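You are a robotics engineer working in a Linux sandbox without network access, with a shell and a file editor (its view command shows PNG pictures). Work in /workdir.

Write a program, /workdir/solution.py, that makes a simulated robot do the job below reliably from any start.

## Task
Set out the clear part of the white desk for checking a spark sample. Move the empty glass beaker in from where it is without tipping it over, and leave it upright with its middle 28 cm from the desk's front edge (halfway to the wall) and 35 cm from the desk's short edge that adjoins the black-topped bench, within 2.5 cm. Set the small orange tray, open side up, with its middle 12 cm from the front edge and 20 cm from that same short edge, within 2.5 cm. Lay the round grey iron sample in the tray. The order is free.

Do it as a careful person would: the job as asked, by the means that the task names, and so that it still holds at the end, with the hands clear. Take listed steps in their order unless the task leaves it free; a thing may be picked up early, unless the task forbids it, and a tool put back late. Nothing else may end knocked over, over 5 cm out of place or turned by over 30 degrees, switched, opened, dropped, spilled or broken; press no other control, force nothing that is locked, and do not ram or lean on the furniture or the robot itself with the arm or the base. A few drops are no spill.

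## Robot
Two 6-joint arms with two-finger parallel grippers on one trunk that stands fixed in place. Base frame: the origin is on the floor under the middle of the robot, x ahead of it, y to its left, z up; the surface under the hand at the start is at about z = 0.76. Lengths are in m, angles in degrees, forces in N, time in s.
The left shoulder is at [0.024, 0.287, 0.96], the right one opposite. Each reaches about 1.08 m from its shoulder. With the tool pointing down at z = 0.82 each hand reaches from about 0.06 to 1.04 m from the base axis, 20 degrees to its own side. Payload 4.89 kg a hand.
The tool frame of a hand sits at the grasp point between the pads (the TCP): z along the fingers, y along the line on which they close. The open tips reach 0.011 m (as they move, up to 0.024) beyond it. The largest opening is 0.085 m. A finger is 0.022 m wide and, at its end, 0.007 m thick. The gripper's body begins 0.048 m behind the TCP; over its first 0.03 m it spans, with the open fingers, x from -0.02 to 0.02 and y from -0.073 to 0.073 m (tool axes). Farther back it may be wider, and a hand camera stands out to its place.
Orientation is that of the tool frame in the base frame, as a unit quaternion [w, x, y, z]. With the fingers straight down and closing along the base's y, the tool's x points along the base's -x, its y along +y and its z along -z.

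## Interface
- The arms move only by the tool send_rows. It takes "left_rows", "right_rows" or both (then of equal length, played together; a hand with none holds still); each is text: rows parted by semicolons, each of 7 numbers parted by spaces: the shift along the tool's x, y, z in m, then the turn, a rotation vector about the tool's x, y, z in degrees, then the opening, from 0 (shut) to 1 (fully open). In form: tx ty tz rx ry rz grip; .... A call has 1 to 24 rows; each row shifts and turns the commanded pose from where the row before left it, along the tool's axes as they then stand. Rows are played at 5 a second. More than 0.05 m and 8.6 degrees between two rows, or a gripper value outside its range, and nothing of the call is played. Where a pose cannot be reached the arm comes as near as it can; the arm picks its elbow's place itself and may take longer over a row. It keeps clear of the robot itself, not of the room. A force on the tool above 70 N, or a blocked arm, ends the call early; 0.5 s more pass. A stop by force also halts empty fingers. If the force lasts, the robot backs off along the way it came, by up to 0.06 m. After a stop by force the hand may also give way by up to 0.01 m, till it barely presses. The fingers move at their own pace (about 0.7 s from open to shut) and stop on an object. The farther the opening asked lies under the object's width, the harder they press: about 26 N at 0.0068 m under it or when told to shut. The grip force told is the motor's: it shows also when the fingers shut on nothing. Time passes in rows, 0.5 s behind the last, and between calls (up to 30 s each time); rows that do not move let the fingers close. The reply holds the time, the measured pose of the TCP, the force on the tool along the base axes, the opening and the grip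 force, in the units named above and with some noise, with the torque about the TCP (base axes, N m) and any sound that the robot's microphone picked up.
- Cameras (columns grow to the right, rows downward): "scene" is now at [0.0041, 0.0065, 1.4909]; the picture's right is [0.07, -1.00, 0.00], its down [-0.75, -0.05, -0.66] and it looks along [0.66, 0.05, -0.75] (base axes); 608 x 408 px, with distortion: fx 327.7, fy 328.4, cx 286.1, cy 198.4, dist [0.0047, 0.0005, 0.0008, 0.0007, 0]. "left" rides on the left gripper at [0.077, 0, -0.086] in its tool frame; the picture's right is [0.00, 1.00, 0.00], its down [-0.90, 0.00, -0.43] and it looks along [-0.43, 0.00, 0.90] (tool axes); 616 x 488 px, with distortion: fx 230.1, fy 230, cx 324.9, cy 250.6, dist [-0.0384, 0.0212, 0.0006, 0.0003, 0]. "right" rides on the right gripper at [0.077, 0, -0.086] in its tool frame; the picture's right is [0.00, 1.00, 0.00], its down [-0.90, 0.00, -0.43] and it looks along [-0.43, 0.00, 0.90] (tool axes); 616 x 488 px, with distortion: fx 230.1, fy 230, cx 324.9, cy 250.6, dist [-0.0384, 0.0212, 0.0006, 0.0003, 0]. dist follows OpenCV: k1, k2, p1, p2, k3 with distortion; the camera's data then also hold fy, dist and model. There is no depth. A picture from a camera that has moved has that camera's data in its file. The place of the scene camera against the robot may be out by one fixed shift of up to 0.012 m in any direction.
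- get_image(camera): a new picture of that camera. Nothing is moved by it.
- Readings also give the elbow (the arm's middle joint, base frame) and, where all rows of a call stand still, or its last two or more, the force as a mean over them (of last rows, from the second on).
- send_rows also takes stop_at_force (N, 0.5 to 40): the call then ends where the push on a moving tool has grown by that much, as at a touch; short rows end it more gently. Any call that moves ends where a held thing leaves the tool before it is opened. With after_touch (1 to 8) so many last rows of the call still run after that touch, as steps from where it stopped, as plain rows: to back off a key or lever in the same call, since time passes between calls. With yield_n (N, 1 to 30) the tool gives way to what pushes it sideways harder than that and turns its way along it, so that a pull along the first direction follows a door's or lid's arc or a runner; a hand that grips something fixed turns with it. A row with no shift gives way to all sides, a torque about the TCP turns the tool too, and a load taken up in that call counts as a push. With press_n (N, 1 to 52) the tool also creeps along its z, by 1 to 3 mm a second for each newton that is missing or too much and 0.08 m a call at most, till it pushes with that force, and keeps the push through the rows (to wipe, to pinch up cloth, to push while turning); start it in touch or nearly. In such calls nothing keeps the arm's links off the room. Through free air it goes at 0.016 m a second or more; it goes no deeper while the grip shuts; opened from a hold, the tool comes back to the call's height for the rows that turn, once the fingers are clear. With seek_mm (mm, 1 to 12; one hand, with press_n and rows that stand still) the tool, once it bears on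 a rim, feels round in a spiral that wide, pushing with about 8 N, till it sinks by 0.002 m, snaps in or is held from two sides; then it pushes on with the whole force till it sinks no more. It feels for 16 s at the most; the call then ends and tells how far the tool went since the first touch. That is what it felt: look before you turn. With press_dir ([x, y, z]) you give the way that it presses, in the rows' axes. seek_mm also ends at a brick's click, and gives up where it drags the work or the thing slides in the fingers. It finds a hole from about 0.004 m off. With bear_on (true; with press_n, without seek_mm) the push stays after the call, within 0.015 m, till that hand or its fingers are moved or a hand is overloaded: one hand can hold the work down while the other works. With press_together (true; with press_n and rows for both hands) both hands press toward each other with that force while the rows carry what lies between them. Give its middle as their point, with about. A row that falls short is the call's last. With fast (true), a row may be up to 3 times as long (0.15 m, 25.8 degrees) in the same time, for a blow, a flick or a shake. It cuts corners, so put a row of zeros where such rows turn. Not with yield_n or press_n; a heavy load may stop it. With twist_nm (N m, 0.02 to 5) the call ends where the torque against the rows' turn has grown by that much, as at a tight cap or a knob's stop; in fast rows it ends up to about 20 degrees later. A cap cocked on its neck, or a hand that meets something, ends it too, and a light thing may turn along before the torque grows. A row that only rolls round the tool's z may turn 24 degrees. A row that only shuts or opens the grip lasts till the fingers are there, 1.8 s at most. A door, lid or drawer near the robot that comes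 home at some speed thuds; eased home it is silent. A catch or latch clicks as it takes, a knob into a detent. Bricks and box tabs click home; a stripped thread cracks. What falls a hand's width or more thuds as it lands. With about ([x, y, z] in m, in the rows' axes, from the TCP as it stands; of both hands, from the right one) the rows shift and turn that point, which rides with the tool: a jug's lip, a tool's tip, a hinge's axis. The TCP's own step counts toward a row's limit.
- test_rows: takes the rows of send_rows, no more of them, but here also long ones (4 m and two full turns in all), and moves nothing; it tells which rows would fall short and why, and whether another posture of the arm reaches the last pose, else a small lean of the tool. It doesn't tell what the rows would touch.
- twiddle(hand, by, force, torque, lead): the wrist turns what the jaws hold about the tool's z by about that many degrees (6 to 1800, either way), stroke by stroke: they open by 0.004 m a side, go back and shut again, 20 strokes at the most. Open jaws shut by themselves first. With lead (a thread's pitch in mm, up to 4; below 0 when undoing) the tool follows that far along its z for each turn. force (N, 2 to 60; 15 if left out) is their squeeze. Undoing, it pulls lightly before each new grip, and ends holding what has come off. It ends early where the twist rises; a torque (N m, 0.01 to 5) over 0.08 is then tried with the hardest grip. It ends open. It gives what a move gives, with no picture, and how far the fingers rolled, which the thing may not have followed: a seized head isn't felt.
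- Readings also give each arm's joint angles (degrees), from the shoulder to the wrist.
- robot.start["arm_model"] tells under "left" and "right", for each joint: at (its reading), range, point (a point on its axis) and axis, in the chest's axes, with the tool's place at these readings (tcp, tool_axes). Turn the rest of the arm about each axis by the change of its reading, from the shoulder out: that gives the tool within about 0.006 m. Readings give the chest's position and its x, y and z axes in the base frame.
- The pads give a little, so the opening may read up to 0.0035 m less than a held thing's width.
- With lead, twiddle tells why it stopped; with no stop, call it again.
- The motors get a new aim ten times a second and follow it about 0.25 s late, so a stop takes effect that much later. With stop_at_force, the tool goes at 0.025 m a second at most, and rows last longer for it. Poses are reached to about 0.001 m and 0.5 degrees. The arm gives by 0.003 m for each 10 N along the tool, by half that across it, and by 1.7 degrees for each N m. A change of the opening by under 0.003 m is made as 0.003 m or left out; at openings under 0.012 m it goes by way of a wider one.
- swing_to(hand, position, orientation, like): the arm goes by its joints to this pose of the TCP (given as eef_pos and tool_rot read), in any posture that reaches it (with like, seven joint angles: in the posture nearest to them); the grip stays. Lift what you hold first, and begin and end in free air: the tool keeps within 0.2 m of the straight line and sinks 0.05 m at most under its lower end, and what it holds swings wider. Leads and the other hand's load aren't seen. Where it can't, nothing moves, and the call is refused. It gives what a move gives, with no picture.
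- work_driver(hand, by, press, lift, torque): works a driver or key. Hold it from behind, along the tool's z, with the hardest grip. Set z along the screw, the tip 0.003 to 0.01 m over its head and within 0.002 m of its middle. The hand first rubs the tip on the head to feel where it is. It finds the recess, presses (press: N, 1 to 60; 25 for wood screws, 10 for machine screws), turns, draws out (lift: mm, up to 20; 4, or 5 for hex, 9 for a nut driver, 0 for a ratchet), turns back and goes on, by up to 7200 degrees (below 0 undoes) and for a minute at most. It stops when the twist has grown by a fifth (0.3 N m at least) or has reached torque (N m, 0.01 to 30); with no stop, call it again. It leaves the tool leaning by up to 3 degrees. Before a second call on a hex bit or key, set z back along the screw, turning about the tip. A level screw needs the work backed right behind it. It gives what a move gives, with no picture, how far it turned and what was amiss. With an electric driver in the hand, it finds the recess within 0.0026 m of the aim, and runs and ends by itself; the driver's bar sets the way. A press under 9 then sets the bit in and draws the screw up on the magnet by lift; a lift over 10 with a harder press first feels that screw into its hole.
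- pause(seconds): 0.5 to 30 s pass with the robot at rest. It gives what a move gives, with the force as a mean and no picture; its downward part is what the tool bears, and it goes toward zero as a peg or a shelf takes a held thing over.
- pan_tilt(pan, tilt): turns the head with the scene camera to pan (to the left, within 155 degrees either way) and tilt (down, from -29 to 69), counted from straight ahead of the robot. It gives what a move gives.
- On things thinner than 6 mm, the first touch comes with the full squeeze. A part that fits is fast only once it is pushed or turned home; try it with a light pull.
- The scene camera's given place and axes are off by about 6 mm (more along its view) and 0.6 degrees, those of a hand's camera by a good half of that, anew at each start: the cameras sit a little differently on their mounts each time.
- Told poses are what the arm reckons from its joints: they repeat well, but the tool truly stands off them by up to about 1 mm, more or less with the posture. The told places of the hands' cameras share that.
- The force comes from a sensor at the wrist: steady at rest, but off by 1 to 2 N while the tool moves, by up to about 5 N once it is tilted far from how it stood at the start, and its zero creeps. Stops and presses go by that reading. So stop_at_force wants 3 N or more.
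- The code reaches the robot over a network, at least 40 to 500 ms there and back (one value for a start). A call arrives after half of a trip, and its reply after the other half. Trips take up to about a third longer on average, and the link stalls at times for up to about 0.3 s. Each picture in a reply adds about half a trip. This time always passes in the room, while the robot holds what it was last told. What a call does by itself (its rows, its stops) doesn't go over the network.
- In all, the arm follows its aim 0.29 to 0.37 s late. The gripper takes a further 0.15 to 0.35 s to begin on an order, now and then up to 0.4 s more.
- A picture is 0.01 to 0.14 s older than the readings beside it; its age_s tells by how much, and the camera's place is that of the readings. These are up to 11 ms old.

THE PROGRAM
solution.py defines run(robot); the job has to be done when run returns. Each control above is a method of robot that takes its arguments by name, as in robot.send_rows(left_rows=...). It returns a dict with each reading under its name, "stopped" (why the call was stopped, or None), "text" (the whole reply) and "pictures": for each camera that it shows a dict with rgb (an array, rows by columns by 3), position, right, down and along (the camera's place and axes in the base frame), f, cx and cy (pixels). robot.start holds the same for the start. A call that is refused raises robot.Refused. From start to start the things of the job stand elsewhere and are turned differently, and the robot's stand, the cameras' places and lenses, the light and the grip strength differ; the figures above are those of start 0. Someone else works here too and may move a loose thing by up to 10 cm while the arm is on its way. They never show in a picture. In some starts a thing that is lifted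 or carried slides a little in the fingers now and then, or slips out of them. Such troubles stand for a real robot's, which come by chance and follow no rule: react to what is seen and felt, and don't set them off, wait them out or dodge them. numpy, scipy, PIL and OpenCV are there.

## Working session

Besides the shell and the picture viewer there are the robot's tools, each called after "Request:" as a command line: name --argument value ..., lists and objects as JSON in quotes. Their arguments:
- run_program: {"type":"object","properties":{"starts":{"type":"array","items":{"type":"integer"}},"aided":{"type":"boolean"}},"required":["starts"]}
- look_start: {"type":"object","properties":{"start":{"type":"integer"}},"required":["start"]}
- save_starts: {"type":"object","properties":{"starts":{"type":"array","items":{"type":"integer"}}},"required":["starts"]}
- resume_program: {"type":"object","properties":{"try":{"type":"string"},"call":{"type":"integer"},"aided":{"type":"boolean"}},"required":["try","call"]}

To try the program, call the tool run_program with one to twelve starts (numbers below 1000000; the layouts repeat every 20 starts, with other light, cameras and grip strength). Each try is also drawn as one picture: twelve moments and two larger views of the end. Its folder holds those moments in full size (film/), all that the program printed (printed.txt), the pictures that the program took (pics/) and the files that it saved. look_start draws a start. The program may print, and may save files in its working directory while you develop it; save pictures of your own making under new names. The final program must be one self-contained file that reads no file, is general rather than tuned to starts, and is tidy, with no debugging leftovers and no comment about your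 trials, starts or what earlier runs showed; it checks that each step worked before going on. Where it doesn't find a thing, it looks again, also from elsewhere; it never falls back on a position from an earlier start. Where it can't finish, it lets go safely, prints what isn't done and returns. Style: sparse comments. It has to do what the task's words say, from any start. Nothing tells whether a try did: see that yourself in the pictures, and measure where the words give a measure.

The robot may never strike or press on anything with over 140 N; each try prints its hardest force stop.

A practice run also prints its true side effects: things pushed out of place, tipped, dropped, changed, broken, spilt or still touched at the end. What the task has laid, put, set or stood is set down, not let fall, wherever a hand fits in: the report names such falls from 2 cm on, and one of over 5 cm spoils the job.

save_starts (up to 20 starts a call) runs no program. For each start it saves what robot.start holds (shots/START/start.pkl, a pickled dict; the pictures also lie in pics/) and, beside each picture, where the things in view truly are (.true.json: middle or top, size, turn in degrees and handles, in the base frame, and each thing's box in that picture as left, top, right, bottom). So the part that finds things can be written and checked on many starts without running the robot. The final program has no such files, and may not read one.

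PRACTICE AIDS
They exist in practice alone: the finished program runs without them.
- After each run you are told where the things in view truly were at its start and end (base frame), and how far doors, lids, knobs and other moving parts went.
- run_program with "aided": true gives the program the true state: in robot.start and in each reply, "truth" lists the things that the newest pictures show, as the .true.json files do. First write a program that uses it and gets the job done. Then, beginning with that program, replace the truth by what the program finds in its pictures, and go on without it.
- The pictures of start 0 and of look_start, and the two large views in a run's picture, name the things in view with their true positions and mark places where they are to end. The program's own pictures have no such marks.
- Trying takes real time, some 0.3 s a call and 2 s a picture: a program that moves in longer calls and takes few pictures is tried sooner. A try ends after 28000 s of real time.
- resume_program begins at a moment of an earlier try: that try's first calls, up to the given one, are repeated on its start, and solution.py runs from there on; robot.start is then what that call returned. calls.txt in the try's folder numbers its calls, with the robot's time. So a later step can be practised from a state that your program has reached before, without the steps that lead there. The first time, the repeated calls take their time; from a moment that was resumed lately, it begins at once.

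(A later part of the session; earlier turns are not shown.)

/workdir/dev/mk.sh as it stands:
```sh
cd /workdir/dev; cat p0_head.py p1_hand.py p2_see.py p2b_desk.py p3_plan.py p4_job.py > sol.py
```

```bash
cd /workdir; ls dev runs | head -120; cat dev/mkfinal.sh dev/mkdev.sh; wc -l dev/p*.py
```

```text
dev:
crop.py
final_v1.py
hook.py
layouts.pkl
mk.sh
mkdev.sh
mkfinal.sh
modes.py
p0_head.py
p1_hand.py
p2_see.bak
p2_see.py
p2_stub.py
p2b_desk.py
p3_plan.py
p4_job.py
pv.py
show.py
sol.py
subs.py
t_acc.py
t_all.py
t_cal.py
t_cand.py
t_cand2.py
t_cov.py
t_edge.py
t_edge2.py
t_edge3.py
t_edge4.py
t_map.py
t_pad.py
t_pl.py
t_pl2.py
t_plan.py
t_rand.py
t_rule.py
t_rule2.py
t_see.py
truecal.pkl
util.py
v1
z1.py
z2.py
z3.py
z4.py
z5.py

runs:
002_start0
003_start0
004_start0
004_start1
004_start2
004_start3
004_start4
004_start5
005_start0
006_start0
006_start1
007_start13
007_start17
007_start2
007_start3
007_start4
007_start5
007_start7
007_start9
008_start10
008_start11
008_start12
008_start14
008_start6
008_start8
009_start20
009_start21
009_start22
009_start23
009_start24
009_start25
009_start27
009_start29
009_start35
009_start36
009_start38
009_start39
010_start0
010_start11
010_start8
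011_start12
011_start2
011_start7
012_start18
012_start3
013_start15
013_start4
014_start1
014_start16
015_start1
015_start16
015_start9
016_start13
016_start15
016_start19
016_start2
016_start5
016_start8
017_start1
017_start11
017_start15
017_start17
017_start19
017_start7
018_start100
018_start101
018_start102
018_start103
018_start104
018_start105
cd /workdir/dev; sh mk.sh; grep -v 'DBG' sol.py > ../solution.py; python -c "import ast;ast.parse(open('../solution.py').read())"
cd /workdir/dev; sh mk.sh; (cat sol.py hook.py; echo "MODE = '$1'"; cat modes.py) > ../solution.py; python -c "import ast;ast.parse(open('../solution.py').read())"
  144 dev/p0_head.py
  148 dev/p1_hand.py
  243 dev/p2_see.py
   14 dev/p2_stub.py
   68 dev/p2b_desk.py
  220 dev/p3_plan.py
  239 dev/p4_job.py
   10 dev/pv.py
 1086 total
```

```bash
cd /workdir; cat dev/p0_head.py dev/p1_hand.py
```

```text
"""Sets out the desk: beaker and tray to their places, the iron sample into the tray.

The right hand does the work and the looking. Each round surveys the desk, plans
the remaining moves for clearance and reach, and makes the first of them.
Lengths are in m, angles in radians; a hand pose is (x, y, z, yaw, tilt).
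"""
import itertools
from contextlib import suppress
from dataclasses import dataclass, replace

import cv2
import numpy as np
from scipy.optimize import least_squares
from scipy.spatial.transform import Rotation

DEG = np.pi / 180
DESK_Z = 0.76
DESK_DEPTH = 0.56
GOALS = {"beaker": (0.28, 0.35), "tray": (0.12, 0.20)}  # from the front edge, from the short edge
GOAL_SLACK = 0.014

FULL_OPEN = 0.085
TRAVEL_Z = DESK_Z + 0.145
LOOK_Z = DESK_Z + 0.205  # any higher, and the wrist comes near the wall cabinet
ROUNDS = 30


class Setback(Exception):
    """A step did not work; the desk has to be looked at again."""


class Moved(Setback):
    """A thing was seen at a new place; the plan has to be made again."""


class Lost(Setback):
    """A thing was not seen from any of the survey's views."""


class Blocked(Setback):
    """The arm met something, or there is no free way for it."""


class GiveUp(Exception):
    """The job cannot be finished."""


def heading(angle):
    return np.stack([np.cos(angle), np.sin(angle)], -1)


def turned(xy, angle):
    c, s = np.cos(angle), np.sin(angle)
    return np.asarray(xy) @ np.array([[c, s], [-s, c]])


def wrapped(angle, period=2 * np.pi):
    return (angle + period / 2) % period - period / 2


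def at_height(xy, z):
    xy = np.asarray(xy)
    return np.concatenate([xy, np.full(xy.shape[:-1] + (1,), z)], -1)


def lattice(*axes):
    return np.stack(np.meshgrid(*axes, indexing="ij"), -1).reshape(-1, len(axes))


@dataclass(eq=False)
class Body:
    """An upright box or cylinder on the desk; with a wall thickness it is hollow."""
    height: float
    half: tuple = (0.0, 0.0)
    radius: float = 0.0
    wall: float = 0.0
    on_edge: bool = False
    xy: np.ndarray = None
    yaw: float = 0.0

    @property
    def top(self):
        return DESK_Z + self.height

    def at(self, xy, yaw=0.0):
        return replace(self, xy=np.asarray(xy, float), yaw=float(yaw))

    def outside(self, xy):
        """Signed distance from the outline, seen from above."""
        d = np.abs(turned(xy - self.xy, -self.yaw)) - self.half
        return np.linalg.norm(np.maximum(d, 0), axis=-1) + np.minimum(d.max(-1), 0) - self.radius

    def gap(self, points):
        side = self.outside(points[..., :2])
        if self.wall:
            side = np.maximum(side, -side - self.wall)
        above = points[..., 2] - self.top
        return np.where(above > 0, np.hypot(np.maximum(side, 0), above), side)

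    def outline(self):
        ring = heading(np.arange(48) * 7.5 * DEG)
        if self.radius:
            return self.xy + self.radius * ring
        return self.xy + turned(ring / np.abs(ring).max(1, keepdims=True) * self.half, self.yaw)


BEAKER = Body(height=0.095, radius=0.0355)
SAMPLE = Body(height=0.018, radius=0.021)
SAMPLE_ON_EDGE = Body(height=0.041, half=(0.009, 0.02), on_edge=True)  # its yaw is that of its axis
SAMPLE_TAPER = 0.0022
TRAY = Body(height=0.024, half=(0.0575, 0.0375), wall=0.003)


@dataclass
class Desk:
    """Desk coordinates run from the front edge to the wall and from the short edge along the desk."""
    corner: np.ndarray
    yaw: float
    clear_length: float = 1.0

    def place(self, coordinates):
        return self.corner + turned(np.multiply(coordinates, (1, -1)), self.yaw)

    def coordinates(self, xy):
        return turned(xy - self.corner, -self.yaw) * (1, -1)

    @property
    def extent(self):
        """The part that is searched; it takes in the gaps beside the keyboard's end."""
        return np.array([DESK_DEPTH, self.clear_length + 0.05])

    def holds(self, xy):
        coordinates = self.coordinates(xy)
        return ((coordinates > 0) & (coordinates < self.extent)).all(-1)

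    def surroundings(self):
        end = self.clear_length
        blocks = [((DESK_DEPTH, -1), (1, 2), 1.0),  # wall
                  ((-0.2, -1), (1, 0), 0.15),  # bench
                  ((0, end), (1, 2), 0.03),  # keyboard
                  ((0.65 * DESK_DEPTH, end + 0.04), (1, 2), 0.35)]  # screen behind it
        return [Body(height, tuple(np.subtract(b, a) / 2)).at(self.place(np.add(a, b) / 2), self.yaw)
                for a, b, height in blocks]


# ---------------------------------------------------------------- the hand

def tool_axes(yaw, tilt):
    """Fingers down, leaning by tilt towards the heading yaw and closing across it."""
    c, s, ct, st = np.cos(yaw), np.sin(yaw), np.cos(tilt), np.sin(tilt)
    return np.array([[-c * ct, -s, c * st], [-s * ct, c, s * st], [-st, 0, -ct]])


def raised(pose, z):
    return np.array([pose[0], pose[1], z, pose[3], pose[4]])


def tip_reach(opening):
    """How far the fingertips stand beyond the TCP; they swing out as they close."""
    return np.sqrt(0.0571 ** 2 - (opening / 2 - 0.005) ** 2) - 0.0325


def hand_parts(opening):
    """Points on the convex parts of the hand, in the tool frame."""
    y, tip = opening / 2, tip_reach(opening)
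    narrow, wide = np.linspace(-0.011, 0.011, 5), np.linspace(-0.02, 0.02, 3)
    finger = np.vstack([lattice(narrow, [y, y + 0.004, y + 0.008], [tip]),
                        lattice(narrow, [y, y + 0.015], [tip - 0.012, tip - 0.04])])
    linkage = np.vstack([lattice(wide, y + np.array([0.003, 0.018, 0.033]), [tip - 0.04]),
                         lattice(wide, np.linspace(0.005, 0.075, 6), [-0.07])])
    palm = lattice(wide, wide, [-0.048, -0.07])
    return [finger, finger * (1, -1, 1), linkage, linkage * (1, -1, 1), palm]


def hand_points(opening):
    wrist = np.vstack([at_height(0.04 * heading(np.arange(12) * 30 * DEG), z) for z in (-0.1, -0.14, -0.18)])
    fittings = lattice([-0.056, -0.035, 0.063, 0.08, 0.1], [-0.02, 0, 0.02], [-0.084])
    return np.vstack(hand_parts(opening) + [wrist, fittings])


class Arm:
    def __init__(self, robot, side, reading):
        self.robot, self.side, self.reading = robot, side, reading
        self.opening = FULL_OPEN
        model = robot.start["arm_model"][side]
        joints, tcp = np.array(model["point"]), np.array(model["tcp"])
        pitch_axis = np.array(model["axis"][1])
        links = np.diff(joints[[1, 3, 4]], axis=0)
        self.base = joints[0] + robot.start["chest position"]
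        self.length = np.linalg.norm(np.cross(links, pitch_axis), axis=1).sum()
        self.offset = (joints[5] - joints[0]) @ pitch_axis
        self.tool_length = (tcp - joints[5]) @ np.array(model["tool_axes"][2])
        self.wrist_length = np.linalg.norm(np.cross(tcp - joints[5], model["tool_axes"][2]))

    @property
    def position(self):
        return np.array(self.reading[self.side + "_eef_pos"])

    @property
    def axes(self):
        return Rotation.from_quat(np.roll(self.reading[self.side + "_tool_rot"], -1)).as_matrix()

    @property
    def pose(self):
        axes = self.axes
        yaw = np.arctan2(-axes[0, 1], axes[1, 1])
        return np.array([*self.position, yaw, np.arctan2(heading(yaw) @ axes[:2, 2], -axes[2, 2])])

    @property
    def width(self):
        return self.reading[self.side + "_grip_width"]

    @property
    def gripping(self):
        return self.reading[self.side + "_finger_force"] > 5 and self.width > 0.0008

    def wrist_joints(self, pose):
        """Middles of the two wrist joints behind the hand; the second ends the forearm."""
        along = tool_axes(*pose[3:])[:, 2]
        near = pose[:3] - self.tool_length * along
        out = (near - self.base)[:2]
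        swing = np.arctan2(out[1], out[0]) - np.arcsin(self.offset / np.linalg.norm(out))
        side = np.array([-np.sin(swing), np.cos(swing), 0])
        forward = np.cross(along, side)
        forward /= np.linalg.norm(forward)
        return np.array([near, near - self.wrist_length * forward - self.offset * side])

    def spare_reach(self, pose):
        return self.length - np.linalg.norm(self.wrist_joints(pose)[1] - self.base)

    def send(self, rows, **options):
        grip = np.clip(self.opening / FULL_OPEN, 0, 1)
        text = ";".join(" ".join(f"{v:.5f}" for v in (*row, grip)) for row in rows)
        self.reading = self.robot.send_rows(**{self.side + "_rows": text}, **options)
        return self.reading["stopped"]

    def glide(self, target, step, **options):
        """Goes straight to the pose by at most step a row; returns why it stopped short, or None."""
        while True:
            start, axes = self.pose, self.axes
            way = target - start
            turn_step = min(6, 300 * step) * DEG
            count = int(max(np.linalg.norm(way[:3]) / step, np.linalg.norm(way[3:]) / turn_step)) + 1
            rows = []
            for i in range(1, min(count, 24) + 1):
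                following = tool_axes(*(start + way * i / count)[3:])
                turn = Rotation.from_matrix(axes.T @ following).as_rotvec(degrees=True)
                rows.append([*(way[:3] / count) @ axes, *turn])
                axes = following
            stopped = self.send(rows, **options)
            if stopped or count <= 24:
                return stopped
            if np.linalg.norm(self.pose - (start + way * 24 / count)) > 0.03:
                return "the arm fell short of its pose"

    def go(self, target, step, **options):
        start = self.pose
        stopped = self.glide(target, step, **options)
        if stopped and ("blocked" in stopped or "limit" in stopped):
            back = start - self.pose
            self.glide(self.pose + back * min(1, 0.03 / (np.linalg.norm(back[:3]) + 1e-6)), 0.01)
            raise Blocked(stopped)
        if stopped and "as was asked" not in stopped:
            raise Setback(stopped)
        return bool(stopped)

    def move(self, target, step=0.035):
        for _ in range(2):
            self.go(target, step)
            miss = np.abs(self.pose - target)
            if miss[:3].max() < 0.004 and miss[3:].max() < 2 * DEG:
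                return
        raise Setback("the arm fell short of its pose")

    def feel_to(self, target, step=0.005):
        """Goes slowly and returns whether something was touched on the way."""
        return self.go(target, step, stop_at_force=4)

    def rise(self, z=TRAVEL_Z):
        if self.position[2] < z - 0.005:
            self.move(raised(self.pose, z), step=0.02)

    def travel(self, target):
        self.rise()
        if self.position[2] > LOOK_Z + 0.005:
            self.move(raised(self.pose, LOOK_Z))
        self.move(target)

    def set_fingers(self, opening):
        self.opening = opening
        self.send([[0] * 6] * 3)
```

```bash
cd /workdir; cat dev/p2_see.py
```

```text
# ---------------------------------------------------------------- seeing

class View:
    """A hand camera's picture, balanced so that the desk is white; the hand itself is NaN."""

    def __init__(self, picture, tcp, tool, opening, mount=None):
        self.position = picture["position"] if mount is None else tcp + tool @ mount
        self.axes = np.array([picture[key] for key in ("right", "down", "along")])
        self.matrix = np.array([[picture["f"], 0, picture["cx"]], [0, picture["fy"], picture["cy"]], [0, 0, 1]])
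        self.distortion = np.array(picture["dist"], float)
        self.tcp, self.tool, self.opening = tcp, tool, opening
        rgb = cv2.GaussianBlur(picture["rgb"].astype(np.float32), (0, 0), 0.6)
        hand = np.zeros(rgb.shape[:2], np.uint8)
        for part in hand_parts(opening):
            cv2.fillConvexPoly(hand, cv2.convexHull(np.int32(self.pixels(tcp + part @ tool.T))), 1)
        self.hidden = cv2.dilate(hand, np.ones((7, 7), np.uint8)) > 0
        visible = rgb[~self.hidden]
        self.whole = rgb / np.median(visible[visible[:, 1] >= np.median(visible[:, 1])], axis=0)
        self.rgb = np.where(self.hidden[..., None], np.float32("nan"), self.whole)

    def pixels(self, points):
        local = (points - self.position) @ self.axes.T
        depth = np.maximum(local[..., 2], 1e-3)
        x, y = local[..., 0] / depth, local[..., 1] / depth
        k1, k2, p1, p2, k3 = self.distortion
        r2 = np.minimum(x * x + y * y, 3.5)
        gain = 1 + r2 * (k1 + r2 * (k2 + r2 * k3))
        x, y = (x * gain + 2 * p1 * x * y + p2 * (r2 + 2 * x * x),
                y * gain + 2 * p2 * x * y + p1 * (r2 + 2 * y * y))
        return (np.stack([x, y], -1) * self.matrix.diagonal()[:2] + self.matrix[:2, 2]).clip(-3000, 3000)

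    def colours(self, points, with_hand=False):
        """Colours at a 2D array of points in the base frame."""
        return cv2.remap(self.whole if with_hand else self.rgb, np.float32(self.pixels(points)), None,
                         cv2.INTER_LINEAR, borderValue=(np.nan,) * 3)

    def on_plane(self, pixels, z):
        flat = cv2.undistortPoints(np.float64(pixels).reshape(-1, 1, 2), self.matrix, self.distortion)
        rays = at_height(flat[:, 0], 1) @ self.axes
        return self.position[:2] + rays[:, :2] * ((z - self.position[2]) / np.minimum(rays[:, 2], -1e-3))[:, None]

    def around(self, xy, z, angles, radii):
        """Colours on circles about xy, by angle and radius."""
        return self.colours(at_height(xy + heading(angles)[:, None] * radii[:, None], z))


class Map:
    """A view laid flat on a level plane over the clear part of the desk."""
    STEP = 0.0015
    ANGLES = np.arange(24) * 15 * DEG

    def __init__(self, view, desk, z):
        grid = np.meshgrid(*(np.arange(-0.05, end + 0.05, self.STEP) for end in desk.extent), indexing="ij")
        self.xy = desk.place(np.stack(grid, -1))
        self.rgb = view.colours(at_height(self.xy, z))
        self.on_desk = desk.holds(self.xy)

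    def ring(self, image, radius):
        """For each angle, the image as it is that far from each cell."""
        for dx, dy in radius / self.STEP * heading(self.ANGLES):
            yield cv2.warpAffine(image, np.float32([[1, 0, dx], [0, 1, dy]]), image.shape[1::-1],
                                 borderValue=(np.nan,) * 3)

    def peaks(self, score, least, count=4, spacing=0.012):
        score = np.where(self.on_desk, np.nan_to_num(score), 0)
        for _ in range(count):
            best = np.unravel_index(score.argmax(), score.shape)
            if score[best] < least:
                return
            yield self.xy[best]
            score[np.linalg.norm(self.xy - self.xy[best], axis=-1) < spacing] = 0


def fit_circle(xy, angles, radii):
    """Returns the centre, the radius and each point's distance from that circle."""
    points = xy + heading(angles) * radii[:, None]
    fit = least_squares(lambda c: 1000 * (np.linalg.norm(points - c[:2], axis=1) - c[2]),
                        [*xy, np.median(radii)], loss="cauchy", f_scale=0.4, x_scale=0.001)
    return fit.x[:2], fit.x[2], fit.fun / 1000


def ridge(inside, middle, outside):
    """How much darker the middle is than both sides; NaN on a dark background."""
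    sides = np.minimum(inside, outside)
    return np.where(np.maximum(inside, outside) > 0.4, 1 - middle / (sides + 0.02), np.nan)


def find_beaker(view, desk):
    """Finds its rim, a thin dark ring."""
    z, radius = BEAKER.top - 0.001, BEAKER.radius - 0.001
    flat = Map(view, desk, z)
    red = np.ascontiguousarray(flat.rgb[..., 0])
    darkness = np.array([ridge(*three) for three in zip(*(flat.ring(red, radius + d) for d in (-0.004, 0, 0.004)))])
    seen = np.isfinite(darkness).sum(0)
    score = np.nansum((darkness / 0.12).clip(-0.5, 1), 0) / np.maximum(seen, 0.7 * len(darkness))
    angles, radii = np.arange(72) * 5 * DEG, radius + np.arange(-0.008, 0.0111, 0.00025)
    for xy in flat.peaks(score, 0.35):
        red = view.around(xy, z, angles, radii)[..., 0]
        darkness = np.nan_to_num(ridge(red[:, :-28], red[:, 14:-14], red[:, 28:]))
        found = darkness.max(1) > 0.05
        if found.mean() < 0.5:
            continue
        centre, size, errors = fit_circle(xy, angles[found], radii[14:-14][darkness.argmax(1)][found])
        close = np.abs(errors) < 0.001
        DBG['beaker'] = (size, close.sum() / 72, score.max(), angles[found], errors)
        if abs(size - radius) < 0.002 and close.sum() > 0.45 * len(angles):
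            return BEAKER.at(centre)
    return None


def find_sample(view, desk):
    """Finds its upper face, a grey disc with a sharp edge. It tapers, so the two faces differ in size."""
    z, least, most = SAMPLE.top, SAMPLE.radius - 0.0025, SAMPLE.radius
    flat = Map(view, desk, z)
    smooth = cv2.GaussianBlur(flat.rgb, (0, 0), 0.8)
    middle = cv2.blur(np.nan_to_num(smooth), (11, 11))
    steps, uneven = [], []
    for inside, outside in zip(flat.ring(smooth, least - 0.0025), flat.ring(smooth, most + 0.002)):
        steps.append(np.abs(outside - inside).sum(-1) / (middle.sum(-1) + 0.1))
        uneven.append(np.abs(inside - middle).sum(-1) / (middle.sum(-1) + 0.1))
    marks = (np.array(steps) / 0.25).clip(0, 1) - (np.array(uneven) / 0.4).clip(0, 1)
    grey = (middle.min(-1) > 0.55 * middle.max(-1)) & (middle[..., 1] > 0.15) & (middle[..., 1] < 0.9)
    score = grey * np.nansum(marks, 0) / np.maximum(np.isfinite(marks).sum(0), 0.8 * len(marks))
    angles, radii = np.arange(72) * 5 * DEG, np.arange(least - 0.006, most + 0.006, 0.00025)
    for xy in flat.peaks(score, 0.3):
        rgb = view.around(xy, z, angles, radii)
        change = np.nan_to_num(np.abs(rgb[:, 4:] - rgb[:, :-4]).sum(-1))
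        strong = change > np.maximum(0.3 * change.max(1, keepdims=True), 0.04)
        crest = strong[:, 1:-1] & (change[:, 1:-1] >= change[:, :-2]) & (change[:, 1:-1] > change[:, 2:])
        found = crest.any(1)
        if found.mean() < 0.6:
            continue
        centre, size, errors = fit_circle(xy, angles[found], radii[3:-3][crest.argmax(1)][found])
        close = np.abs(errors) < 0.0013
        DBG['sample'] = (size, close.sum() / 72, score.max())
        needed = 0.55 if size > (least + most) / 2 else 0.7
        if least - 0.001 < size < most + 0.002 and close.sum() > needed * len(angles):
            return SAMPLE.at(centre)
    return None


def is_orange(rgb):
    red, green, blue = np.moveaxis(rgb, -1, 0)
    return (red > 0.2) & (green < 0.78 * red) & (blue < 0.58 * red)


def find_tray(view, desk):
    """Fits a box to the free outline of the largest orange patch on the desk."""
    orange = cv2.morphologyEx(np.uint8(is_orange(view.rgb)), cv2.MORPH_CLOSE, np.ones((3, 3), np.uint8))
    patches = [c[:, 0] for c in cv2.findContours(orange, cv2.RETR_EXTERNAL, cv2.CHAIN_APPROX_NONE)[0]
               if len(c) > 50 and desk.holds(view.on_plane(c.mean(0), TRAY.top))[0]]
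    if not patches:
        return None
    patch = max(patches, key=cv2.contourArea)
    covered = cv2.dilate(np.uint8(view.hidden), np.ones((5, 5), np.uint8), borderValue=1)
    hull = cv2.convexHull(patch)
    edge = [p for p in patch if not covered[p[1], p[0]] and cv2.pointPolygonTest(hull, np.float32(p), True) < 2]
    if len(edge) < 40:
        return None
    rays = np.array([view.on_plane(edge, z) for z in np.linspace(DESK_Z + 0.001, TRAY.top - 0.001, 6)])
    middle = view.on_plane(patch, TRAY.top - 0.006).mean(0)
    fit = min((least_squares(lambda p: 1000 * TRAY.at(p[:2], p[2]).outside(rays).min(0), [*middle, yaw],
                             loss="soft_l1", f_scale=0.7, x_scale=[0.001, 0.001, 0.02])
               for yaw in np.arange(4) * 45 * DEG), key=lambda f: f.cost)
    tray = TRAY.at(fit.x[:2], wrapped(fit.x[2], np.pi))
    inner = view.colours(at_height(tray.xy + 0.85 * (tray.outline() - tray.xy), TRAY.top)[None])[0]
    seen = np.isfinite(inner[:, 0])
    DBG['tray'] = (seen.mean(), is_orange(inner).sum() / max(seen.sum(), 1), np.median(np.abs(fit.fun)), np.mean(fit.fun))
    if seen.mean() > 0.55 and is_orange(inner)[seen].mean() > 0.5 and np.median(np.abs(fit.fun)) < 3:
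        return tray
    return None


def wheel_edges(view, poses):
    """Middles and spans, in pixels, of the visible edges of the standing sample at each (x, y, yaw)."""
    lean = np.arctan(SAMPLE_TAPER / SAMPLE.height)
    along = np.linspace(-0.5, 0.5, 4)[:, None]
    cos, sin = heading(np.arange(24) * 15 * DEG).T[:, None] * (SAMPLE_ON_EDGE.half[1] - SAMPLE_TAPER * along)
    out, up = np.moveaxis(turned(np.stack(np.broadcast_arrays(along * SAMPLE.height, sin), -1), -lean), -1, 0)
    x, y, yaw = poses.T[..., None, None]
    corners = view.pixels(np.stack(np.broadcast_arrays(x + out * np.cos(yaw) - cos * np.sin(yaw),
                                                       y + out * np.sin(yaw) + cos * np.cos(yaw),
                                                       DESK_Z + SAMPLE_ON_EDGE.half[1] + up), -1))
    rims, flanks = corners[:, [0, -1]], np.diff(corners, axis=1)
    arcs = np.roll(rims, -1, 2) - rims
    side_seen = cross(arcs[:, 0], flanks[:, 0]) < 0
    face_seen = cross(arcs[:, :, 0], arcs[:, :, 6]) * (1, -1) > 0
    spans = np.concatenate([arcs * (face_seen[..., None] | side_seen[:, None])[..., None],
                            flanks * (side_seen != np.roll(side_seen, 1, 1))[:, None, :, None]], 1)
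    middles = np.concatenate([rims + arcs / 2, corners[:, :-1] + flanks / 2], 1)
    return middles.reshape(len(poses), -1, 2), spans.reshape(len(poses), -1, 2)


def cross(a, b):
    return a[..., 0] * b[..., 1] - a[..., 1] * b[..., 0]


def edge_match(view, poses, blur):
    """For each pose, the share of the standing sample's edges that the picture shows."""
    distance = (at_height(poses[:, :2].mean(0), DESK_Z) - view.position) @ view.axes[2]
    blur = max(blur * view.matrix[0, 0] / distance, 0.5)
    level = np.log(cv2.GaussianBlur(view.rgb[..., 2], (0, 0), blur) + 0.15)
    level -= cv2.GaussianBlur(level, (0, 0), 2 * blur + 1)
    slope = np.nan_to_num(np.dstack(np.gradient(level)[::-1])) * np.hypot(blur, 1)
    middles, spans = wheel_edges(view, poses)
    slopes, lengths = cv2.remap(slope, np.float32(middles), None, cv2.INTER_LINEAR), np.linalg.norm(spans, axis=-1)
    agreement = np.abs(cross(slopes, spans)) - np.abs((slopes * spans).sum(-1))
    return (agreement / 0.02).clip(-0.3 * lengths, lengths).sum(1) / lengths.sum(1)


def dark_spots(views, desk):
    """Places just above the clear part of the desk that look dark, and not orange, from all sides."""
    maps = [Map(view, desk, SAMPLE_ON_EDGE.top - 0.016) for view in views]
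    red = np.array([np.where(is_orange(flat.rgb), 1, flat.rgb[..., 0]) for flat in maps])
    darkness = np.nansum(1 - red, 0) / np.maximum(np.isfinite(red).sum(0), 2)
    places = desk.coordinates(maps[0].xy)
    clear = ((places > (0, 0.04)) & (places < (DESK_DEPTH - 0.04, desk.clear_length - 0.02))).all(-1)
    return maps[0].peaks(clear * cv2.blur(np.float32(darkness), (9, 9)), 0.2, count=6, spacing=0.03)


def find_sample_on_edge(views, spots):
    """Matches the edges of a standing wheel near each spot, in all views that show it."""
    best, least = None, 0.66
    for xy in spots:
        around = at_height(SAMPLE.at(xy).outline(), DESK_Z + 0.02)[None]
        showing = [view for view in views if np.isfinite(view.colours(around)).all()]
        if not showing:
            continue
        pose = np.array([*xy, 0])
        for step, count, turn, turns in ((0.002, 10, 15, 12), (0.0007, 4, 4, 4)):
            shifts = step * np.arange(-count, count + 1)
            poses = pose + lattice(shifts, shifts, np.arange(-turns, turns) * turn * DEG)
            match = np.mean([edge_match(view, poses, step / 2) for view in showing], 0)
            pose = poses[match.argmax()]
        DBG.setdefault('wheel', []).append((pose, match.max(), xy, len(showing)))
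        if match.max() > least:
            best, least = SAMPLE_ON_EDGE.at(pose[:2], wrapped(pose[2], np.pi)), match.max()
    return best


FINDERS = {"beaker": find_beaker, "tray": find_tray, "sample": find_sample}
DBG = {}
```

```bash
cd /workdir; cat dev/p2b_desk.py dev/p3_plan.py
```

```text
def find_mount(view):
    """The camera's place in the tool frame, from where the dark finger pads show; None if unclear."""
    tip, half = tip_reach(view.opening), view.opening / 2
    along, across = tip - np.linspace(0.007, 0.033, 10), np.linspace(-0.005, 0.005, 8)
    edges = [(lattice([-0.0097], [y], along), (-1, 0, 0)) for y in (half, -half)]
    edges += [(lattice([0.0131], [y], along), (1, 0, 0)) for y in (half, -half)]
    edges += [(lattice(across, [y], [tip]), (0, 0, 1)) for y in (half, -half)]
    points = np.vstack([p for p, _ in edges])
    outward = np.vstack([np.tile(n, (len(p), 1)) for p, n in edges])
    shift = np.zeros(3)
    for step, count, gap in ((0.0012, 11, 0.0016), (0.0004, 4, 0.001), (0.0001, 4, 0.0008)):
        shifts = shift + lattice(*[step * np.arange(-count, count + 1)] * 3)
        light, dark = (view.colours(view.tcp + (points + side * gap * outward - shifts[:, None]) @ view.tool.T,
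                                    with_hand=True)[..., 0] for side in (1, -1))
        contrast = np.nan_to_num(light - dark)
        best = contrast.sum(1).argmax()
        shift = shifts[best]
    each = [np.median(c) for c in np.split(contrast[best], np.cumsum([len(p) for p, _ in edges])[:-1])]
    DBG['mount'] = each
    return (view.position - view.tcp) @ view.tool + shift if min(each) > 0.1 else None


def first_edge(view, starts, direction, length, spread):
    """Scans outwards over the desk; returns a point and the normal's heading of the straight edge met."""
    steps = np.arange(0, length, 0.001)
    points = starts[:, None] + steps[:, None] * heading(direction)
    level = np.log(cv2.GaussianBlur(view.colours(at_height(points, DESK_Z))[..., 1], (1, 3), 0) + 0.05)
    drop = np.nan_to_num(level[:, :-4] - level[:, 4:])
    crest = (drop[:, 1:-1] > 0.1) & (drop[:, 1:-1] >= np.maximum(drop[:, :-2], drop[:, 2:]))
    found = crest.any(1)
    hits = points[found, crest.argmax(1)[found] + 3]
    if len(hits) < 25:
        return None
    offsets = heading(direction + np.linspace(-spread, spread, 61)) @ hits.T
    support = (np.abs(offsets[:, :, None] - offsets[:, None]) < 0.0015).sum(-1)
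    i, j = np.unravel_index(support.argmax(), support.shape)
    line = hits[np.abs(offsets[i] - offsets[i, j]) < 0.002]
    DBG.setdefault('edge', []).append((len(line), len(hits)))
    if len(line) < 25:
        return None
    dx, dy = np.linalg.svd(line - line.mean(0))[2][1]
    return line.mean(0), direction + wrapped(np.arctan2(dy, dx) - direction, np.pi)


def find_desk(view):
    """Finds the short edge, then the front edge near the corner, where the bench lies behind it."""
    x, y = view.position[:2]
    side = first_edge(view, lattice(x + np.arange(0, 0.3, 0.002), [y]), np.pi / 2, 0.5, 15 * DEG)
    if side is None:
        return None
    yaw = side[1] - np.pi / 2
    band = side[0] + turned(lattice([0.02], -np.arange(0.01, 0.13, 0.002)), yaw)
    front = first_edge(view, band, yaw + np.pi, 0.35, 3 * DEG)
    if front is None:
        return None
    return Desk(side[0] + (front[0] - side[0]) @ heading(yaw) * heading(yaw), yaw)


def find_clear_length(view, desk):
    """How far from the short edge the first large dark thing begins, or None."""
    depths, lengths = np.arange(0.05, 0.33, 0.002), np.arange(0.1, 1.2, 0.002)
    grid = np.stack(np.meshgrid(depths, lengths, indexing="ij"), -1)
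    dark = np.uint8(view.colours(at_height(desk.place(grid), DESK_Z + 0.01)).max(-1) < 0.65)
    dark = cv2.morphologyEx(dark, cv2.MORPH_CLOSE, np.ones((5, 5), np.uint8))
    dark = cv2.morphologyEx(dark, cv2.MORPH_OPEN, np.ones((37, 21), np.uint8), borderValue=0)
    return lengths[dark.any(0).argmax()] if dark.any() else None


# ---------------------------------------------------------------- planning

MIN_CLEARANCE = 0.004
GOOD_CLEARANCE = 0.025
TILTS = np.array([0, 12, 24, 35, -12, -24]) * DEG
YAW_LIMIT = 136 * DEG
LIFTS = (0.025, 0.042, 0.12)  # over the desk, over the tray or keyboard, over the beaker


@dataclass(eq=False)
class Grasp:
    """A hold on a thing, in that thing's own frame."""
    offset: np.ndarray
    height: float
    yaw: float
    tilt: float
    width: float
    opening: float
    cost: float
    release: "Grasp" = None  # the same hold, tilted so far that the thing comes to lie flat

    def pose(self, body):
        xy = body.xy + turned(self.offset, body.yaw)
        return np.array([*xy, DESK_Z + self.height, wrapped(body.yaw + self.yaw), self.tilt])


def low_grasp(contact, floor, yaw, tilt, width, opening, cost=0.0):
    """A hold with the fingertips just above the floor that the thing stands on."""
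    tip = tip_reach(width)
    height = floor + 0.0035 + tip * np.cos(tilt) + 0.011 * abs(np.sin(tilt))
    offset = contact - (tip - 0.008) * np.sin(tilt) * heading(yaw)
    return Grasp(offset, height, yaw, tilt, width, opening, cost)


def grasps_on_edge():
    """Across its round side the sample can be turned flat; by its faces it can only be taken out of a corner."""
    middle, width = np.zeros(2), 2 * SAMPLE.radius
    for yaw, tilt in lattice([0, np.pi], TILTS[1:]):
        hold, release = (low_grasp(middle, 0.006, yaw, t, width, width + 0.022)
                         for t in (tilt, -np.sign(tilt) * TILTS.max()))
        yield replace(hold, release=release, cost=-0.015 * abs(tilt))
    for yaw, tilt in lattice([np.pi / 2, -np.pi / 2], TILTS):
        yield low_grasp(middle, TRAY.height, yaw, tilt, SAMPLE.height, SAMPLE.height + 0.024, cost=0.03)


def grasps(name):
    middle = np.zeros(2)
    if name == "tray":
        for yaw, tilt in lattice(np.arange(4) * 90 * DEG, TILTS):
            across = heading(yaw + 90 * DEG)
            half = np.abs(across) @ TRAY.half
            if 2 * half < FULL_OPEN:
                yield low_grasp(middle, 0, yaw, tilt, 2 * half, FULL_OPEN)
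            for side in (1, -1):
                wall = side * (half - TRAY.wall / 2) * across
                yield low_grasp(wall, TRAY.wall, yaw, tilt, TRAY.wall, 0.022, cost=0.014)
        return
    for yaw, tilt in lattice(np.arange(-135, 136, 15) * DEG, TILTS[:4]):
        if name == "beaker":
            depth = 0.032 * np.cos(tilt) - 0.025 * abs(np.sin(tilt))
            yield Grasp(middle, BEAKER.height - depth, yaw, tilt, 2 * BEAKER.radius, FULL_OPEN, 0.0)
        else:
            yield low_grasp(middle, 0, yaw, tilt, 2 * SAMPLE.radius, 2 * SAMPLE.radius + 0.02)


def lies_in(sample, tray):
    return not sample.on_edge and tray.outside(sample.xy) < -(SAMPLE.radius - 0.002)


@dataclass(eq=False)
class Move:
    name: str
    grasp: Grasp
    end: Body
    merit: float


class Planner:
    def __init__(self, arm, desk):
        self.arm, self.desk = arm, desk
        self.failed_poses = []

    def undone(self, things):
        names = [name for name, goal in GOALS.items()
                 if name not in things or np.linalg.norm(things[name].xy - self.desk.place(goal)) > GOAL_SLACK]
        laid = "sample" in things and "tray" in things and lies_in(things["sample"], things["tray"])
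        return names if laid else names + ["sample"]

    def obstacles(self, name, things):
        riding = name == "tray" and lies_in(things["sample"], things["tray"])
        others = [body for other, body in things.items()
                  if other != name and not (riding and other == "sample")]
        return others + self.desk.surroundings()

    def clearance(self, grasp, bodies, obstacles, loaded, lift=0.0):
        """Least gap of wrist, hand and load to the obstacles, for each place of the thing."""
        hand = hand_points(grasp.width if lift else grasp.opening)
        points, wrists = [], []
        for body in bodies:
            pose = grasp.pose(body) + (0, 0, lift, 0, 0)
            load = [at_height(body.outline(), DESK_Z + lift)] if loaded else []
            points.append(np.vstack([pose[:3] + hand @ tool_axes(*pose[3:]).T, *load]))
            wrists.append(self.arm.wrist_joints(pose))
        points, wrists = np.array(points), np.array(wrists)
        return np.min([np.minimum(o.gap(points).min(1), o.gap(wrists).min(1) - 0.065) for o in obstacles], 0)

    def merit(self, grasp, body, obstacles, loaded):
        """Clearance of a hold, less a little for awkwardness; None where it is not possible."""
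        pose = grasp.pose(body)
        spare = min(self.arm.spare_reach(pose), self.arm.spare_reach(raised(pose, TRAVEL_Z)))
        if spare < 0.008 or abs(pose[3]) > YAW_LIMIT:
            return None
        clearance = self.clearance(grasp, [body], obstacles, loaded)[0]
        if clearance < MIN_CLEARANCE:
            return None
        awkward = grasp.cost + 0.012 * abs(grasp.tilt) + 0.001 * abs(pose[3]) + 0.2 * max(0.025 - spare, 0)
        failures = sum(np.allclose(pose, failed, atol=0.05) for failed in self.failed_poses)
        return min(clearance, GOOD_CLEARANCE) - awkward - 0.01 * failures

    def best_move(self, name, xy, things):
        body, obstacles = things[name], self.obstacles(name, things)
        holds = grasps_on_edge() if body.on_edge else grasps(name)
        picks = [(self.merit(g, body, obstacles, loaded=False), g) for g in holds]
        picks = sorted((p for p in picks if p[0] is not None), key=lambda p: -p[0])
        square = self.desk.yaw + np.array([90, -90]) * DEG
        best = None
        for rank, (pick_merit, grasp) in enumerate(picks):
            if best and rank >= 10:
                break
            start_yaw = grasp.pose(body)[3]
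            if name == "tray":
                yaws = [*square, body.yaw]
            elif name == "sample" and things["tray"].outside(xy) < 0:
                yaws = things["tray"].yaw + np.array([90, -90]) * DEG - grasp.yaw
            else:
                yaws = body.yaw + np.arange(-90, 91, 30) * DEG
            for yaw in yaws:
                end = body.at(xy, yaw)
                merits = [pick_merit] + [self.merit(g, end, obstacles, True) for g in (grasp, grasp.release) if g]
                if None in merits:
                    continue
                merit = 0.8 * min(merits) + 0.2 * max(merits)
                merit -= 0.001 * abs(grasp.pose(end)[3] - start_yaw)
                if name == "tray":
                    merit -= 0.005 * abs(wrapped(yaw - square[0], np.pi))
                if best is None or merit > best.merit:
                    best = Move(name, grasp, end, merit)
        return best

    def destination(self, name, things):
        return things["tray"].xy if name == "sample" else self.desk.place(GOALS[name])

    def free_spot(self, name, things, near):
        """The nearest place that is well clear of the other things and of the goals."""
        desk = self.desk
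        spots = desk.place(lattice(np.arange(0.09, 0.33, 0.03), np.arange(0.15, desk.clear_length - 0.1, 0.03)))
        taken = [b.xy for n, b in things.items() if n != name] + [desk.place(g) for g in GOALS.values()]
        room = np.min([np.linalg.norm(spots - xy, axis=1) for xy in taken], 0)
        return spots[np.argmax(np.minimum(room, 0.17) - 0.05 * np.linalg.norm(spots - near, axis=1))]

    def sequence(self, steps, things):
        """The moves for (name, place or None for its goal) in turn, or None if one is blocked."""
        things, moves = dict(things), []
        for name, xy in steps:
            move = self.best_move(name, self.destination(name, things) if xy is None else xy, things)
            route = move and self.route(move, things)
            if not route:
                return None
            move.merit -= 0.1 * route[0]
            if name == "tray" and lies_in(things["sample"], things["tray"]):
                things["sample"] = SAMPLE.at(move.end.xy)
            things[name] = move.end if name == "tray" else move.end.at(move.end.xy)
            moves.append(move)
        return moves

    def next_move(self, things):
        undone = self.undone(things)
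        orders = [[(name, None) for name in order] for order in itertools.permutations(undone)
                  if "tray" not in order or "sample" not in order[:order.index("tray")]]
        aside = [[(name, self.free_spot(name, things, things[name].xy))] + order for name in undone for order in orders]
        single = [[order[0]] for order in orders]
        lay_flat = [[("sample", self.free_spot("sample", things, near))]
                    for near in (things["sample"].xy, self.desk.place((0.15, 0.45)))]

        def worth(moves):
            return min(m.merit for m in moves) + sum(m.merit for m in moves)

        for choices in [lay_flat] if things["sample"].on_edge else [orders, aside, single]:
            plans = [moves for moves in (self.sequence(steps, things) for steps in choices) if moves]
            if plans:
                return max(plans, key=worth)[0]
        raise Blocked("no safe hold was found")

    def route(self, move, things):
        """The lift and the way for a carry: low and round the other things where that is possible."""
        body, grasp, obstacles = things[move.name], move.grasp, self.obstacles(move.name, things)
        turn = grasp.pose(move.end)[3] - grasp.pose(body)[3]
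        grid = lattice(np.arange(0.08, 0.46, 0.05), np.arange(0.12, self.desk.clear_length - 0.05, 0.05))
        vias = np.vstack([(body.xy + move.end.xy) / 2, self.desk.place(grid)])
        first, second = np.linalg.norm(vias - body.xy, axis=1), np.linalg.norm(vias - move.end.xy, axis=1)
        for lift in LIFTS:
            ends = self.clearance(grasp, [body, move.end], obstacles, True, lift)
            if ends.min() < MIN_CLEARANCE / 2 and lift < LIFTS[-1]:
                continue
            for i in np.argsort(first + second - 1e-6 * (np.arange(len(vias)) == 0)):
                via = body.at(vias[i], body.yaw + turn * first[i] / (first[i] + second[i] + 1e-9))
                knots = np.array([[*body.xy, body.yaw], [*via.xy, via.yaw], [*move.end.xy, body.yaw + turn]])
                legs = np.diff(knots, axis=0)
                counts = np.linalg.norm(legs, axis=1) / 0.03 + np.linalg.norm(legs[:, :2], axis=1) / 0.02
                way = np.vstack([np.linspace(a, b, int(n) + 2) for a, b, n in zip(knots, knots[1:], counts)])
                places = [body.at(w[:2], w[2]) for w in way]
                from_ends = np.linalg.norm(way[:, None, :2] - [body.xy, move.end.xy], axis=2)
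                needed = np.minimum((ends - 0.002 + 0.15 * from_ends).min(1), 0.015)
                if (self.clearance(grasp, places, obstacles, True, lift) < needed).any():
                    continue
                if min(self.arm.spare_reach(grasp.pose(p) + (0, 0, lift, 0, 0)) for p in places) > 0.005:
                    return lift, [move.end] if i == 0 and abs(turn) < 45 * DEG else [via, move.end]
        return None
```

```bash
cd /workdir; cat dev/p4_job.py
```

```text
# ---------------------------------------------------------------- the job

PARK_LEFT = np.array([0.38, 0.44, 1.08, 0, 0])
DESK_VIEWS = [(0.57, 0.02), (0.62, 0.10), (0.52, 0.06), (0.68, 0.02), (0.60, -0.06)]
SURVEY_VIEWS = [(0.15, 0.43, 0, 12), (0.13, 0.60, 0, 5), (0.31, 0.45, 0, 15), (0.14, 0.24, 0, 5),
                (0.33, 0.28, 15, 25), (0.32, 0.60, 0, 15), (0.22, 0.67, 0, 0), (0.08, 0.67, 0, 0),
                (0.20, 0.50, -70, 0), (0.20, 0.36, 70, 0), (0.24, 0.14, 0, 5)]  # place, yaw and tilt in degrees
CARRY_STEP = {"beaker": 0.007, "tray": 0.011, "sample": 0.011}
TASKS = {"beaker": "the beaker is not at its place", "tray": "the tray is not at its place",
         "sample": "the sample is not in the tray"}


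def without_ghost(found, beaker):
    """Leaves out a sample that would stand in the beaker: that is the beaker's bottom."""
    ghost = beaker and "sample" in found and beaker.outside(found["sample"].xy) < SAMPLE.radius - 0.008
    return {name: body for name, body in found.items() if not (ghost and name == "sample")}


class Job:
    def __init__(self, robot):
        self.robot = robot
        self.arm = Arm(robot, "right", robot.start)
        self.mount = self.desk = self.planner = None
        self.things = {}
        self.held = None
        self.trail = []
        self.undone = list(TASKS)

    def view(self):
        picture = self.robot.get_image(camera=self.arm.side)["pictures"][self.arm.side]
        hand = self.arm.position, self.arm.axes, self.arm.width
        if self.mount is None and not self.held:
            self.mount = find_mount(View(picture, *hand))
        return View(picture, *hand, self.mount)

    def look(self, view):
        names = [name for name in TASKS if not (self.held and self.held.name == name)]
        found = {name: FINDERS[name](view, self.desk) for name in names}
        return {name: body for name, body in found.items() if body}

    def park_left(self):
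        left = Arm(self.robot, "left", self.robot.start)
        left.move(raised(PARK_LEFT, max(left.position[2], DESK_Z + 0.23)))
        left.move(PARK_LEFT)

    def measure_desk(self):
        for x, y in DESK_VIEWS:
            self.arm.travel(np.array([x, y, LOOK_Z, 0, 0]))
            rough = find_desk(self.view())
            if rough is None:
                continue
            # From over the top, the desk's front face cannot be taken for a part of it.
            self.arm.travel(np.array([rough.corner[0] + 0.14, y + 0.05, LOOK_Z, 0, 0]))
            desk = find_desk(self.view())
            if desk and np.linalg.norm(desk.corner - rough.corner) < 0.015:
                break
        else:
            raise GiveUp("could not find the desk's corner")
        for pose in self.survey_poses(desk)[:3]:
            self.arm.travel(pose)
            length = find_clear_length(self.view(), desk)
            if length:
                return replace(desk, clear_length=length)
        return desk

    def survey_poses(self, desk):
        poses = [np.array([*desk.place(view[:2]), LOOK_Z, *np.radians(view[2:])]) for view in SURVEY_VIEWS]
        for pose in poses:
            while self.arm.spare_reach(pose) < 0.015:
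                pose[0] -= 0.01
        return poses

    def survey(self, first_view):
        self.arm.rise()
        if self.arm.opening != FULL_OPEN:
            self.arm.set_fingers(FULL_OPEN)
        found, views = {}, []
        for pose in np.roll(self.survey_poses(self.desk), -first_view, axis=0):
            self.arm.travel(pose)
            views.append(self.view())
            found.update(self.look(views[-1]))
            found = without_ghost(found, found.get("beaker"))
            if len(found) == len(TASKS):
                break
        if "sample" not in found and (wheel := find_sample_on_edge(views, dark_spots(views, self.desk))):
            found["sample"] = wheel
        self.undone = self.planner.undone(found)
        if len(found) < len(TASKS):
            raise Lost("could not find the " + " and the ".join(name for name in TASKS if name not in found))
        self.things = found

    def sight(self, name=None):
        """Takes the named thing's place anew and returns the things that are not where they were."""
        view = self.view()
        found = self.look(view)
        found = without_ghost(found, found.get("beaker", self.things["beaker"]))
        if name == "sample" and (self.things[name].on_edge or name not in found):
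            if wheel := find_sample_on_edge([view], [self.things[name].xy]):
                found[name] = wheel
        if name and name not in found:
            raise Setback(f"the {name} is not seen under the hand")
        moved = []
        for other, body in found.items():
            known = self.things[other]
            body = body.at(body.xy, known.yaw + wrapped(body.yaw - known.yaw, np.pi))
            shifted = np.linalg.norm(body.xy - known.xy) > 0.015 or abs(body.yaw - known.yaw) > 12 * DEG
            if shifted or body.on_edge != known.on_edge:
                moved.append(other)
            if other in moved or other == name:
                self.things[other] = body
        return moved

    def check_places(self, name=None):
        for other in self.sight(name):
            raise Moved(f"the {other} is not where it was")

    def check_room(self, name, grasp, body):
        obstacles = self.planner.obstacles(name, self.things)
        if self.planner.clearance(grasp, [body], obstacles, loaded=bool(self.held))[0] < MIN_CLEARANCE / 2:
            raise Moved(f"there is no room for the fingers at the {name}")

    def check_hold(self):
        if not (self.arm.gripping and -0.009 < self.arm.width - self.held.grasp.width < 0.005):
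            raise Setback(f"the {self.held.name} is not properly in the fingers")

    def pick(self, move):
        """Takes hold of the thing and returns the route for it."""
        name, grasp, arm = move.name, move.grasp, self.arm
        self.planner.failed_poses.append(grasp.pose(self.things[name]))
        arm.travel(raised(grasp.pose(self.things[name]), TRAVEL_Z))
        self.check_places(name)
        arm.opening = grasp.opening
        arm.move(raised(grasp.pose(self.things[name]), self.things[name].top + 0.04), step=0.015)
        self.check_places(name)
        self.check_room(name, grasp, self.things[name])
        route = self.planner.route(move, self.things)
        if route is None:
            raise Moved(f"there is no free way for the {name}")
        pose = grasp.pose(self.things[name])
        arm.move(raised(pose, arm.position[2]), step=0.01)
        if arm.feel_to(pose):
            raise Setback(f"the fingers touched something on the way down to the {name}")
        self.check_places()
        self.held, self.trail = move, []
        arm.set_fingers(max(grasp.width - 0.012, 0))
        self.check_hold()
        self.planner.failed_poses.pop()
        return route

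    def carry(self, lift, places):
        name = self.held.name
        poses = [self.held.grasp.pose(place) + (0, 0, lift, 0, 0) for place in [self.things[name], *places]]
        for pose in poses:
            self.arm.move(pose, step=CARRY_STEP[name])
            self.check_hold()
        self.things[name], self.trail = places[-1], poses

    def lower(self):
        """Goes down until the held thing bears; returns how far above the desk that is."""
        standing = DESK_Z + self.held.grasp.height
        below = raised(self.arm.pose, standing - 0.006)
        self.arm.feel_to(below, step=0.0025)
        if self.arm.position[2] > standing + 0.008:
            self.arm.feel_to(below, step=0.0025)  # a true touch stops it again at once
        return self.arm.position[2] - standing

    def set_down(self):
        move, end = self.held, self.held.end
        into_tray = move.name == "sample" and lies_in(end, self.things["tray"])
        if "tray" in self.sight("tray" if into_tray else None) and into_tray:
            raise Moved("the tray is not where it was")
        if into_tray:
            end = end.at(self.things["tray"].xy, end.yaw)
            self.arm.move(raised(move.grasp.pose(end), self.arm.position[2]), step=0.005)
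        self.check_room(move.name, move.grasp.release or move.grasp, end)
        if move.grasp.release:
            move.grasp, self.trail = move.grasp.release, []
            self.arm.move(raised(move.grasp.pose(end), self.arm.position[2]), step=0.01)
        self.check_hold()
        if self.lower() > 0.018 and into_tray:
            raise Setback("the sample met the tray's rim")
        self.let_go()

    def let_go(self):
        self.arm.set_fingers(self.held.grasp.opening)
        self.held = None
        self.arm.move(raised(self.arm.pose, max(self.arm.position[2] + 0.02, TRAVEL_Z)), step=0.012)

    def put_back(self):
        """Frees the hand. What it still holds is set down; after a whole carry, back where it stood."""
        with suppress(Setback):
            for pose in reversed(self.trail):
                if self.arm.gripping:
                    self.arm.move(pose, step=CARRY_STEP[self.held.name])
        with suppress(Setback):
            if self.arm.gripping:
                self.lower()
        self.let_go()

    def work(self):
        self.park_left()
        self.desk = self.measure_desk()
        self.planner = Planner(self.arm, self.desk)
        setbacks = []
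        for _ in range(ROUNDS):
            try:
                if self.held:
                    self.put_back()
                    self.things = {}
                if not (self.things and self.planner.undone(self.things)):
                    self.survey(first_view=len(setbacks) // 3)
                    if not self.undone:
                        return
                self.carry(*self.pick(self.planner.next_move(self.things)))
                self.set_down()
                self.things = {}
            except Setback as setback:
                print(f"Trying again: {setback}.")
                setbacks.append(type(setback))
                if max(setbacks.count(Blocked), setbacks.count(Lost)) > 2:
                    raise GiveUp(setback) from setback
                if not isinstance(setback, Moved):
                    self.things = {}
        raise GiveUp("too many tries")


def run(robot):
    job = Job(robot)
    try:
        job.work()
        print("Done: beaker and tray stand at their places and the sample lies in the tray.")
    except (GiveUp, Setback, robot.Refused) as trouble:
        with suppress(Setback, robot.Refused):
            if job.held:
                job.put_back()
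            job.arm.rise()
        print(f"Not finished ({trouble}): " + "; ".join(TASKS[name] for name in job.undone) + ".")
```

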